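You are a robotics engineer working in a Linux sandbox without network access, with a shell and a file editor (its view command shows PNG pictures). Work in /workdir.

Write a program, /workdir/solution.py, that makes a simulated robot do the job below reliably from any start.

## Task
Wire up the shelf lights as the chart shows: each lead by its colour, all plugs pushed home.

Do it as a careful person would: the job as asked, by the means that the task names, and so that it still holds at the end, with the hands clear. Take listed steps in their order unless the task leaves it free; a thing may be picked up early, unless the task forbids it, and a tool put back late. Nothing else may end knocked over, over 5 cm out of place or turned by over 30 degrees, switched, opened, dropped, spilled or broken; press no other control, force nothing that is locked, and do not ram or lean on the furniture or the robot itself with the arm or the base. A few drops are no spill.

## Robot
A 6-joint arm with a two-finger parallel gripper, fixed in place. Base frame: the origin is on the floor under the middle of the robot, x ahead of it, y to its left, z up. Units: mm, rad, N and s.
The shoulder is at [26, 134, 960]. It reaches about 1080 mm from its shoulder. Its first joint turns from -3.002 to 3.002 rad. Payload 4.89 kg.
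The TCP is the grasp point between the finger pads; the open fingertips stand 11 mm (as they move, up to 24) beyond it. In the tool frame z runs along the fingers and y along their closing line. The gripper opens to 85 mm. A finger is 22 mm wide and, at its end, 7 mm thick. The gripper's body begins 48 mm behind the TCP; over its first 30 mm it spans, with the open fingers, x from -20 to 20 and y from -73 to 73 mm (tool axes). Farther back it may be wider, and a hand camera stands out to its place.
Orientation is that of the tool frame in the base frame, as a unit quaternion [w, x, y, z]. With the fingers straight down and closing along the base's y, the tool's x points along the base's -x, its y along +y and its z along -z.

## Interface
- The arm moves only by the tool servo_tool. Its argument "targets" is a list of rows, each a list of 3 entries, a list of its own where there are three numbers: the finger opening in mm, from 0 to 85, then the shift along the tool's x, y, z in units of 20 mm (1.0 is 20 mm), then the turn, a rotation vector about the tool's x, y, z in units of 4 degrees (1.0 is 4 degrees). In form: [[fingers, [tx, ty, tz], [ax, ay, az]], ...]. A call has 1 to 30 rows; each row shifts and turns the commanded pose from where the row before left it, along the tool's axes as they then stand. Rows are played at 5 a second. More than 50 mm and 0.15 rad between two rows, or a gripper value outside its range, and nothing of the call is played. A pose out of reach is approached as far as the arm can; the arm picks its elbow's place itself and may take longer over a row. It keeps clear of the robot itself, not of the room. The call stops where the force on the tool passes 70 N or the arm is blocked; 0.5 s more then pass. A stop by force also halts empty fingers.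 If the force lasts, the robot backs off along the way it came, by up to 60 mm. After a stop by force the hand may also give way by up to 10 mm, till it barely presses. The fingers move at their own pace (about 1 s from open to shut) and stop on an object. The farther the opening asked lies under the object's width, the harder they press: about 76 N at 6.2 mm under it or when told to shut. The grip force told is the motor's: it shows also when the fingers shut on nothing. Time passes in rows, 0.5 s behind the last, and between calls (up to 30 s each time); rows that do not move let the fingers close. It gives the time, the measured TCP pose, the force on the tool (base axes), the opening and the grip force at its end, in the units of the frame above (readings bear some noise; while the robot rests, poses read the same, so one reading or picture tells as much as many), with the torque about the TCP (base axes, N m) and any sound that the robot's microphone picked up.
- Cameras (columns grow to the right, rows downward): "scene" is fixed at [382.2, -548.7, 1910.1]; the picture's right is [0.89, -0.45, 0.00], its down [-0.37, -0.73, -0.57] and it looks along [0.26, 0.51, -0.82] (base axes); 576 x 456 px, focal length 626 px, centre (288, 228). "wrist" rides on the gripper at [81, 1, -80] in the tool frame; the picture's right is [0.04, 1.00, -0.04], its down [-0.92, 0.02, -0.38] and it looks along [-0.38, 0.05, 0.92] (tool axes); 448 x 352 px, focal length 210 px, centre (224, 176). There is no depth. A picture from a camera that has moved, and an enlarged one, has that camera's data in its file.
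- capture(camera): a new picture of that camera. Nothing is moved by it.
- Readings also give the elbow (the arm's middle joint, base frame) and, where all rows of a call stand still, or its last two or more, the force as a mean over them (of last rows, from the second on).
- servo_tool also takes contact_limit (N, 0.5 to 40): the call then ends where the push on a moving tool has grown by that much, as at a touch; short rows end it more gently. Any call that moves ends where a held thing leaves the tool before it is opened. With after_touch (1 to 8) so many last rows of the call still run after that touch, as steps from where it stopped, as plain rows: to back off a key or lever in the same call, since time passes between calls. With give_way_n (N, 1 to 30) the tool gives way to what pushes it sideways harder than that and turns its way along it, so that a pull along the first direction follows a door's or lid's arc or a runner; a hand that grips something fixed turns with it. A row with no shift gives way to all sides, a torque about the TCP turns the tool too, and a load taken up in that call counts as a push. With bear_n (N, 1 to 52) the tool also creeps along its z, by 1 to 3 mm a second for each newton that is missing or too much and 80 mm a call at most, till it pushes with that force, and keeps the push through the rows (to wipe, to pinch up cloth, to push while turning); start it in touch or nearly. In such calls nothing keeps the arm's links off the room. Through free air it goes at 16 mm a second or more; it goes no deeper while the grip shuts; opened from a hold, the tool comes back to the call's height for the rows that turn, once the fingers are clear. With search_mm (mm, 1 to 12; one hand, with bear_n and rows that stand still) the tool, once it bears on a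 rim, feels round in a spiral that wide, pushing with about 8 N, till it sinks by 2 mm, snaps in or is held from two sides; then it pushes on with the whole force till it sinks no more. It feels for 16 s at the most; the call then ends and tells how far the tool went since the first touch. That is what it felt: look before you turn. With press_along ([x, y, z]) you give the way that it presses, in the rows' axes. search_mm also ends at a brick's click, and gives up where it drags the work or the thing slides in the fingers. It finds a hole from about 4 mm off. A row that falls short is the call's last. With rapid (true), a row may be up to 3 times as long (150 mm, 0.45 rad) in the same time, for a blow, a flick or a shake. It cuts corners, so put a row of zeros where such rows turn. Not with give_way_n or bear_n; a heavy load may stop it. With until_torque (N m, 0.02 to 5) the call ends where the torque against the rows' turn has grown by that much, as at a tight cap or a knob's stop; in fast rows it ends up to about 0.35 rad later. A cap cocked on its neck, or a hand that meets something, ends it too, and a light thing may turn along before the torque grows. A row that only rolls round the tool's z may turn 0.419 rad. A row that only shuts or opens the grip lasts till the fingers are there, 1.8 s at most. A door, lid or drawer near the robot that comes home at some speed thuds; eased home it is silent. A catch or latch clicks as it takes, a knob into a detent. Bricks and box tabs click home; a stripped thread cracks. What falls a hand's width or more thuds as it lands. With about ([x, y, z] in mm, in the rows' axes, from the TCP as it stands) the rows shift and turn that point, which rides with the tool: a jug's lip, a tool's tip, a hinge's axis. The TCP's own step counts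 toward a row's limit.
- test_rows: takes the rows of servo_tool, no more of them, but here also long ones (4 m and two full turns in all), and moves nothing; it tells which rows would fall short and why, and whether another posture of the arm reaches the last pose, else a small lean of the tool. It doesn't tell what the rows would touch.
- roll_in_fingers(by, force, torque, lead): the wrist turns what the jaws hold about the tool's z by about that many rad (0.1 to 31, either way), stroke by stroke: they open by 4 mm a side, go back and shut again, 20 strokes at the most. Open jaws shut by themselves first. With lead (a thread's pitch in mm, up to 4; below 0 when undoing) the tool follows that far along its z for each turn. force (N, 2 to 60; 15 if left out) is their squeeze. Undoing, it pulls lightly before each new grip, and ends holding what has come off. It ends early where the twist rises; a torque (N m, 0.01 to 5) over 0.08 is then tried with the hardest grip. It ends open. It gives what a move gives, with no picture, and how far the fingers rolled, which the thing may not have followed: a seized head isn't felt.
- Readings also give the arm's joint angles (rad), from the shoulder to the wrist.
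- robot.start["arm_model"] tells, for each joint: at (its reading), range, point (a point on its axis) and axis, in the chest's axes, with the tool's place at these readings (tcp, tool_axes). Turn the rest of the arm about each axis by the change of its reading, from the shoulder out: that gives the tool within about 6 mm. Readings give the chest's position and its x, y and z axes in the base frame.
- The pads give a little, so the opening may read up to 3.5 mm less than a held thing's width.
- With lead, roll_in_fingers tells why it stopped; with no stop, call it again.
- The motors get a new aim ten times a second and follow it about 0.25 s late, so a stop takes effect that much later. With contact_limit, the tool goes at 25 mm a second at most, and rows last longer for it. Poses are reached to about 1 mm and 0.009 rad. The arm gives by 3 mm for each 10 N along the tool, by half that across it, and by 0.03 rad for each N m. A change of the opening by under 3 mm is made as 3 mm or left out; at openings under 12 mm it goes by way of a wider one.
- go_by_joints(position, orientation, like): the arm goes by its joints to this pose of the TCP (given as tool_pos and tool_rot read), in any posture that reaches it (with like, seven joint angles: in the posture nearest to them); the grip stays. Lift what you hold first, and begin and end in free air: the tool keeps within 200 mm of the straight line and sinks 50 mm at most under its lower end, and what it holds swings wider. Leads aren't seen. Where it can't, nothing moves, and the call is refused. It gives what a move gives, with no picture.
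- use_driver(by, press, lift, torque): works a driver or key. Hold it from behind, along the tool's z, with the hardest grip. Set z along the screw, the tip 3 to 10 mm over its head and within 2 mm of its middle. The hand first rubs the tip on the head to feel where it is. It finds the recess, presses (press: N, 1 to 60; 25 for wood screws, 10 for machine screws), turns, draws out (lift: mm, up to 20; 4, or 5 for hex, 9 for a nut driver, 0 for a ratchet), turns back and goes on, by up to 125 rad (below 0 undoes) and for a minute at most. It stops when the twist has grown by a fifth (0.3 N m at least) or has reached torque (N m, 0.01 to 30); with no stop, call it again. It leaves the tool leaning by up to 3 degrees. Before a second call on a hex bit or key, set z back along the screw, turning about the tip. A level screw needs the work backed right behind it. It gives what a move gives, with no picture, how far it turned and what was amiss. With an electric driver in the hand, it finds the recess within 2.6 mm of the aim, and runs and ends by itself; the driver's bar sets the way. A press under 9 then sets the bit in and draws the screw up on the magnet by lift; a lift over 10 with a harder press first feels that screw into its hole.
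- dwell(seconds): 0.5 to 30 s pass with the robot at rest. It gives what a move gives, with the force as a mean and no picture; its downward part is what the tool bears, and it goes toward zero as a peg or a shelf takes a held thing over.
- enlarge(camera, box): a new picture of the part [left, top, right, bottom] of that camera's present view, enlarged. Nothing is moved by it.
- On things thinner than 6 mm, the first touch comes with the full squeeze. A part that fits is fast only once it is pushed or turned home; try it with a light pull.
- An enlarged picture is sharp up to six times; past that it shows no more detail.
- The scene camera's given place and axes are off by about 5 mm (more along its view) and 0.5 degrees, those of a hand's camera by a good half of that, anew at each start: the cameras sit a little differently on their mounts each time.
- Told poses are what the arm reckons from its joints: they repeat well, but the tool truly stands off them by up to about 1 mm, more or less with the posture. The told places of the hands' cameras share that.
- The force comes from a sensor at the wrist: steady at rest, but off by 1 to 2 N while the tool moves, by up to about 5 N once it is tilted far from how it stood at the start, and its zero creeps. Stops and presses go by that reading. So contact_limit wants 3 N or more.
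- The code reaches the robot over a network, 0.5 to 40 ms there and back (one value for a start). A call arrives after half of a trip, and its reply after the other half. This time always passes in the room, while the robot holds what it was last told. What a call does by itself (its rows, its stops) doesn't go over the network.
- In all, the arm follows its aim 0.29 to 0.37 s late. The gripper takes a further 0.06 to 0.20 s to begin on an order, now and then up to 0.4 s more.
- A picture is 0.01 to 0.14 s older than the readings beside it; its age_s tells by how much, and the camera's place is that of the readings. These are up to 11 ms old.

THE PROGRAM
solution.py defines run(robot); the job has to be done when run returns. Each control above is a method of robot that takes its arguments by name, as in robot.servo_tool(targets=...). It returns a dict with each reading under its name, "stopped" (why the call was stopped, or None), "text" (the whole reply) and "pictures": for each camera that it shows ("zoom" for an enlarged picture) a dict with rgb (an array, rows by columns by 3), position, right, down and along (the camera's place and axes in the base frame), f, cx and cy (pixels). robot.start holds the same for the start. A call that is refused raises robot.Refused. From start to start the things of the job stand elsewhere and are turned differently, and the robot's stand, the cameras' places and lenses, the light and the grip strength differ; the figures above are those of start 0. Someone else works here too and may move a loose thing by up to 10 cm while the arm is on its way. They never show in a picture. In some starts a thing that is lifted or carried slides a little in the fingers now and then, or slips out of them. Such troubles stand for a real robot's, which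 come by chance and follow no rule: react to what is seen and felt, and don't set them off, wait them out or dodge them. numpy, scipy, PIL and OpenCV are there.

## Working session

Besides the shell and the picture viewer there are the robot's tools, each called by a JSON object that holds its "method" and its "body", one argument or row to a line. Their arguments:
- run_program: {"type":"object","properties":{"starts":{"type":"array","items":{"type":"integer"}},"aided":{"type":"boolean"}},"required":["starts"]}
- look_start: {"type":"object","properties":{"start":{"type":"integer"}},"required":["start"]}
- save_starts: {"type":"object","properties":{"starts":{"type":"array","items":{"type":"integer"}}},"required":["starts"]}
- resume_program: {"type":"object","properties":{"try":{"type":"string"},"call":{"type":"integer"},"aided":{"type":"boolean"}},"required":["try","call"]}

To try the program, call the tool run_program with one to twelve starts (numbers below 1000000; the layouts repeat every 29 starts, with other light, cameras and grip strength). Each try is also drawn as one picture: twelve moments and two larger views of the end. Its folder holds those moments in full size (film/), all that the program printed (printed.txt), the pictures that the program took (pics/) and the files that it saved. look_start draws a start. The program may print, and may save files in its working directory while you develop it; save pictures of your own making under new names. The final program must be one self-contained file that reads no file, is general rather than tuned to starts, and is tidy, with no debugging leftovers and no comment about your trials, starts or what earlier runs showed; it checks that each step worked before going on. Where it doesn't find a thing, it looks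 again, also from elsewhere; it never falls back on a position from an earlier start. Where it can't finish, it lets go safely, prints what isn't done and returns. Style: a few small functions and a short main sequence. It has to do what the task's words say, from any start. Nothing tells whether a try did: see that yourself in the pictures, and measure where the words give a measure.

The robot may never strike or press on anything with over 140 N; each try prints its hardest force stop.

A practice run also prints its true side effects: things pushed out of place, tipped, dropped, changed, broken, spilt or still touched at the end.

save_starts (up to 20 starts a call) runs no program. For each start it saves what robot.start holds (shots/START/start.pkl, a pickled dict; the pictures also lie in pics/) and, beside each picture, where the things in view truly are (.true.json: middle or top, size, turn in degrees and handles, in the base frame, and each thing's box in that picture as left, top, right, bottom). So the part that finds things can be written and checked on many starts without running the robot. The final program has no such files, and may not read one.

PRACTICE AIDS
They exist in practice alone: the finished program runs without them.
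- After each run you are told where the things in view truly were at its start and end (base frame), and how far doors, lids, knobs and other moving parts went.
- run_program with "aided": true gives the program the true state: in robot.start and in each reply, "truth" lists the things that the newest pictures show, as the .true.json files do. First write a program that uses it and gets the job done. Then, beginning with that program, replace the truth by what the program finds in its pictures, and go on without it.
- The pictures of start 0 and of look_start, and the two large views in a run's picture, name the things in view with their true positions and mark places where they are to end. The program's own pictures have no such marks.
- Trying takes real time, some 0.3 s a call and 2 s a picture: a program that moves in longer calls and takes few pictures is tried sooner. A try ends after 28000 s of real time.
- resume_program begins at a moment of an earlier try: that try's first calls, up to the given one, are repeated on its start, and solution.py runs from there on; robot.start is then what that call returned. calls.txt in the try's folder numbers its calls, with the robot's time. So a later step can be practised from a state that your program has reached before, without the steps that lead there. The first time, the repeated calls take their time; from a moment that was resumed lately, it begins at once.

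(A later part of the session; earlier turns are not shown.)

View /workdir/v/a.png

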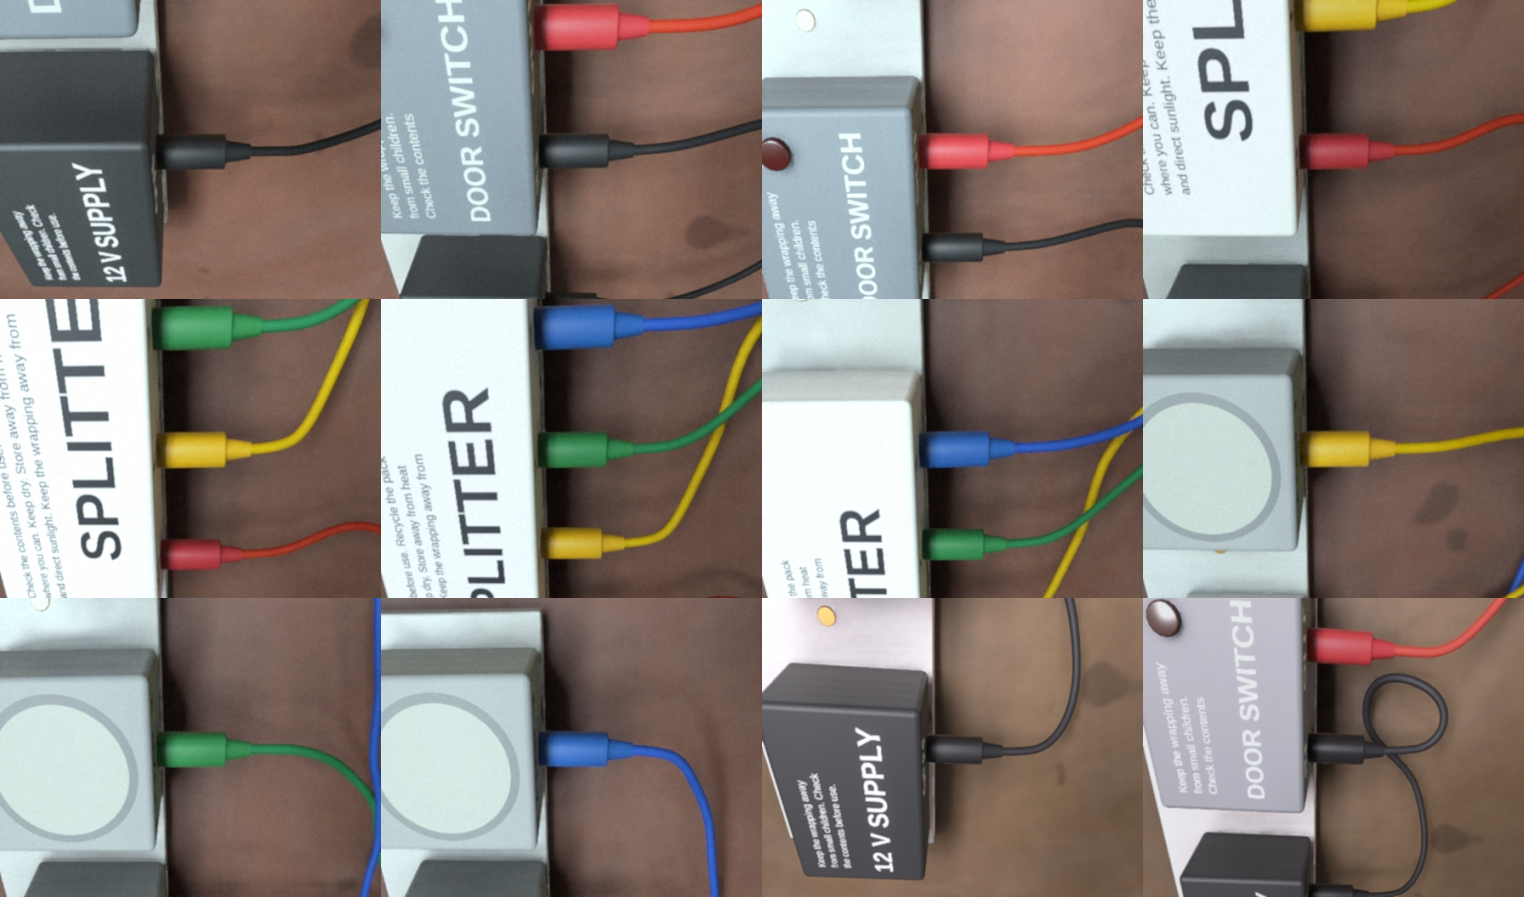

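View /workdir/runs/061_start330011/film.png

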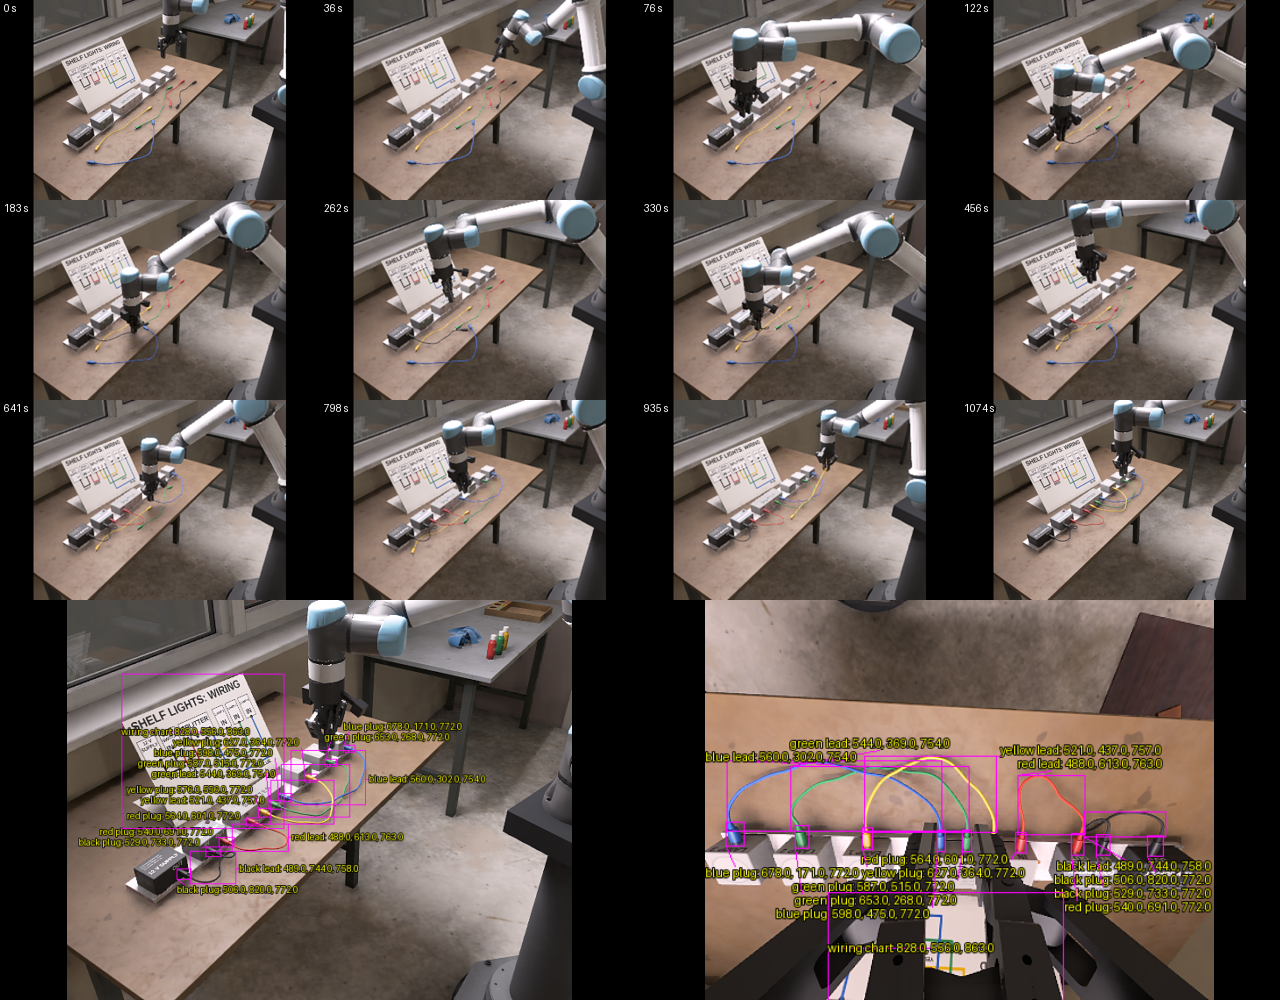

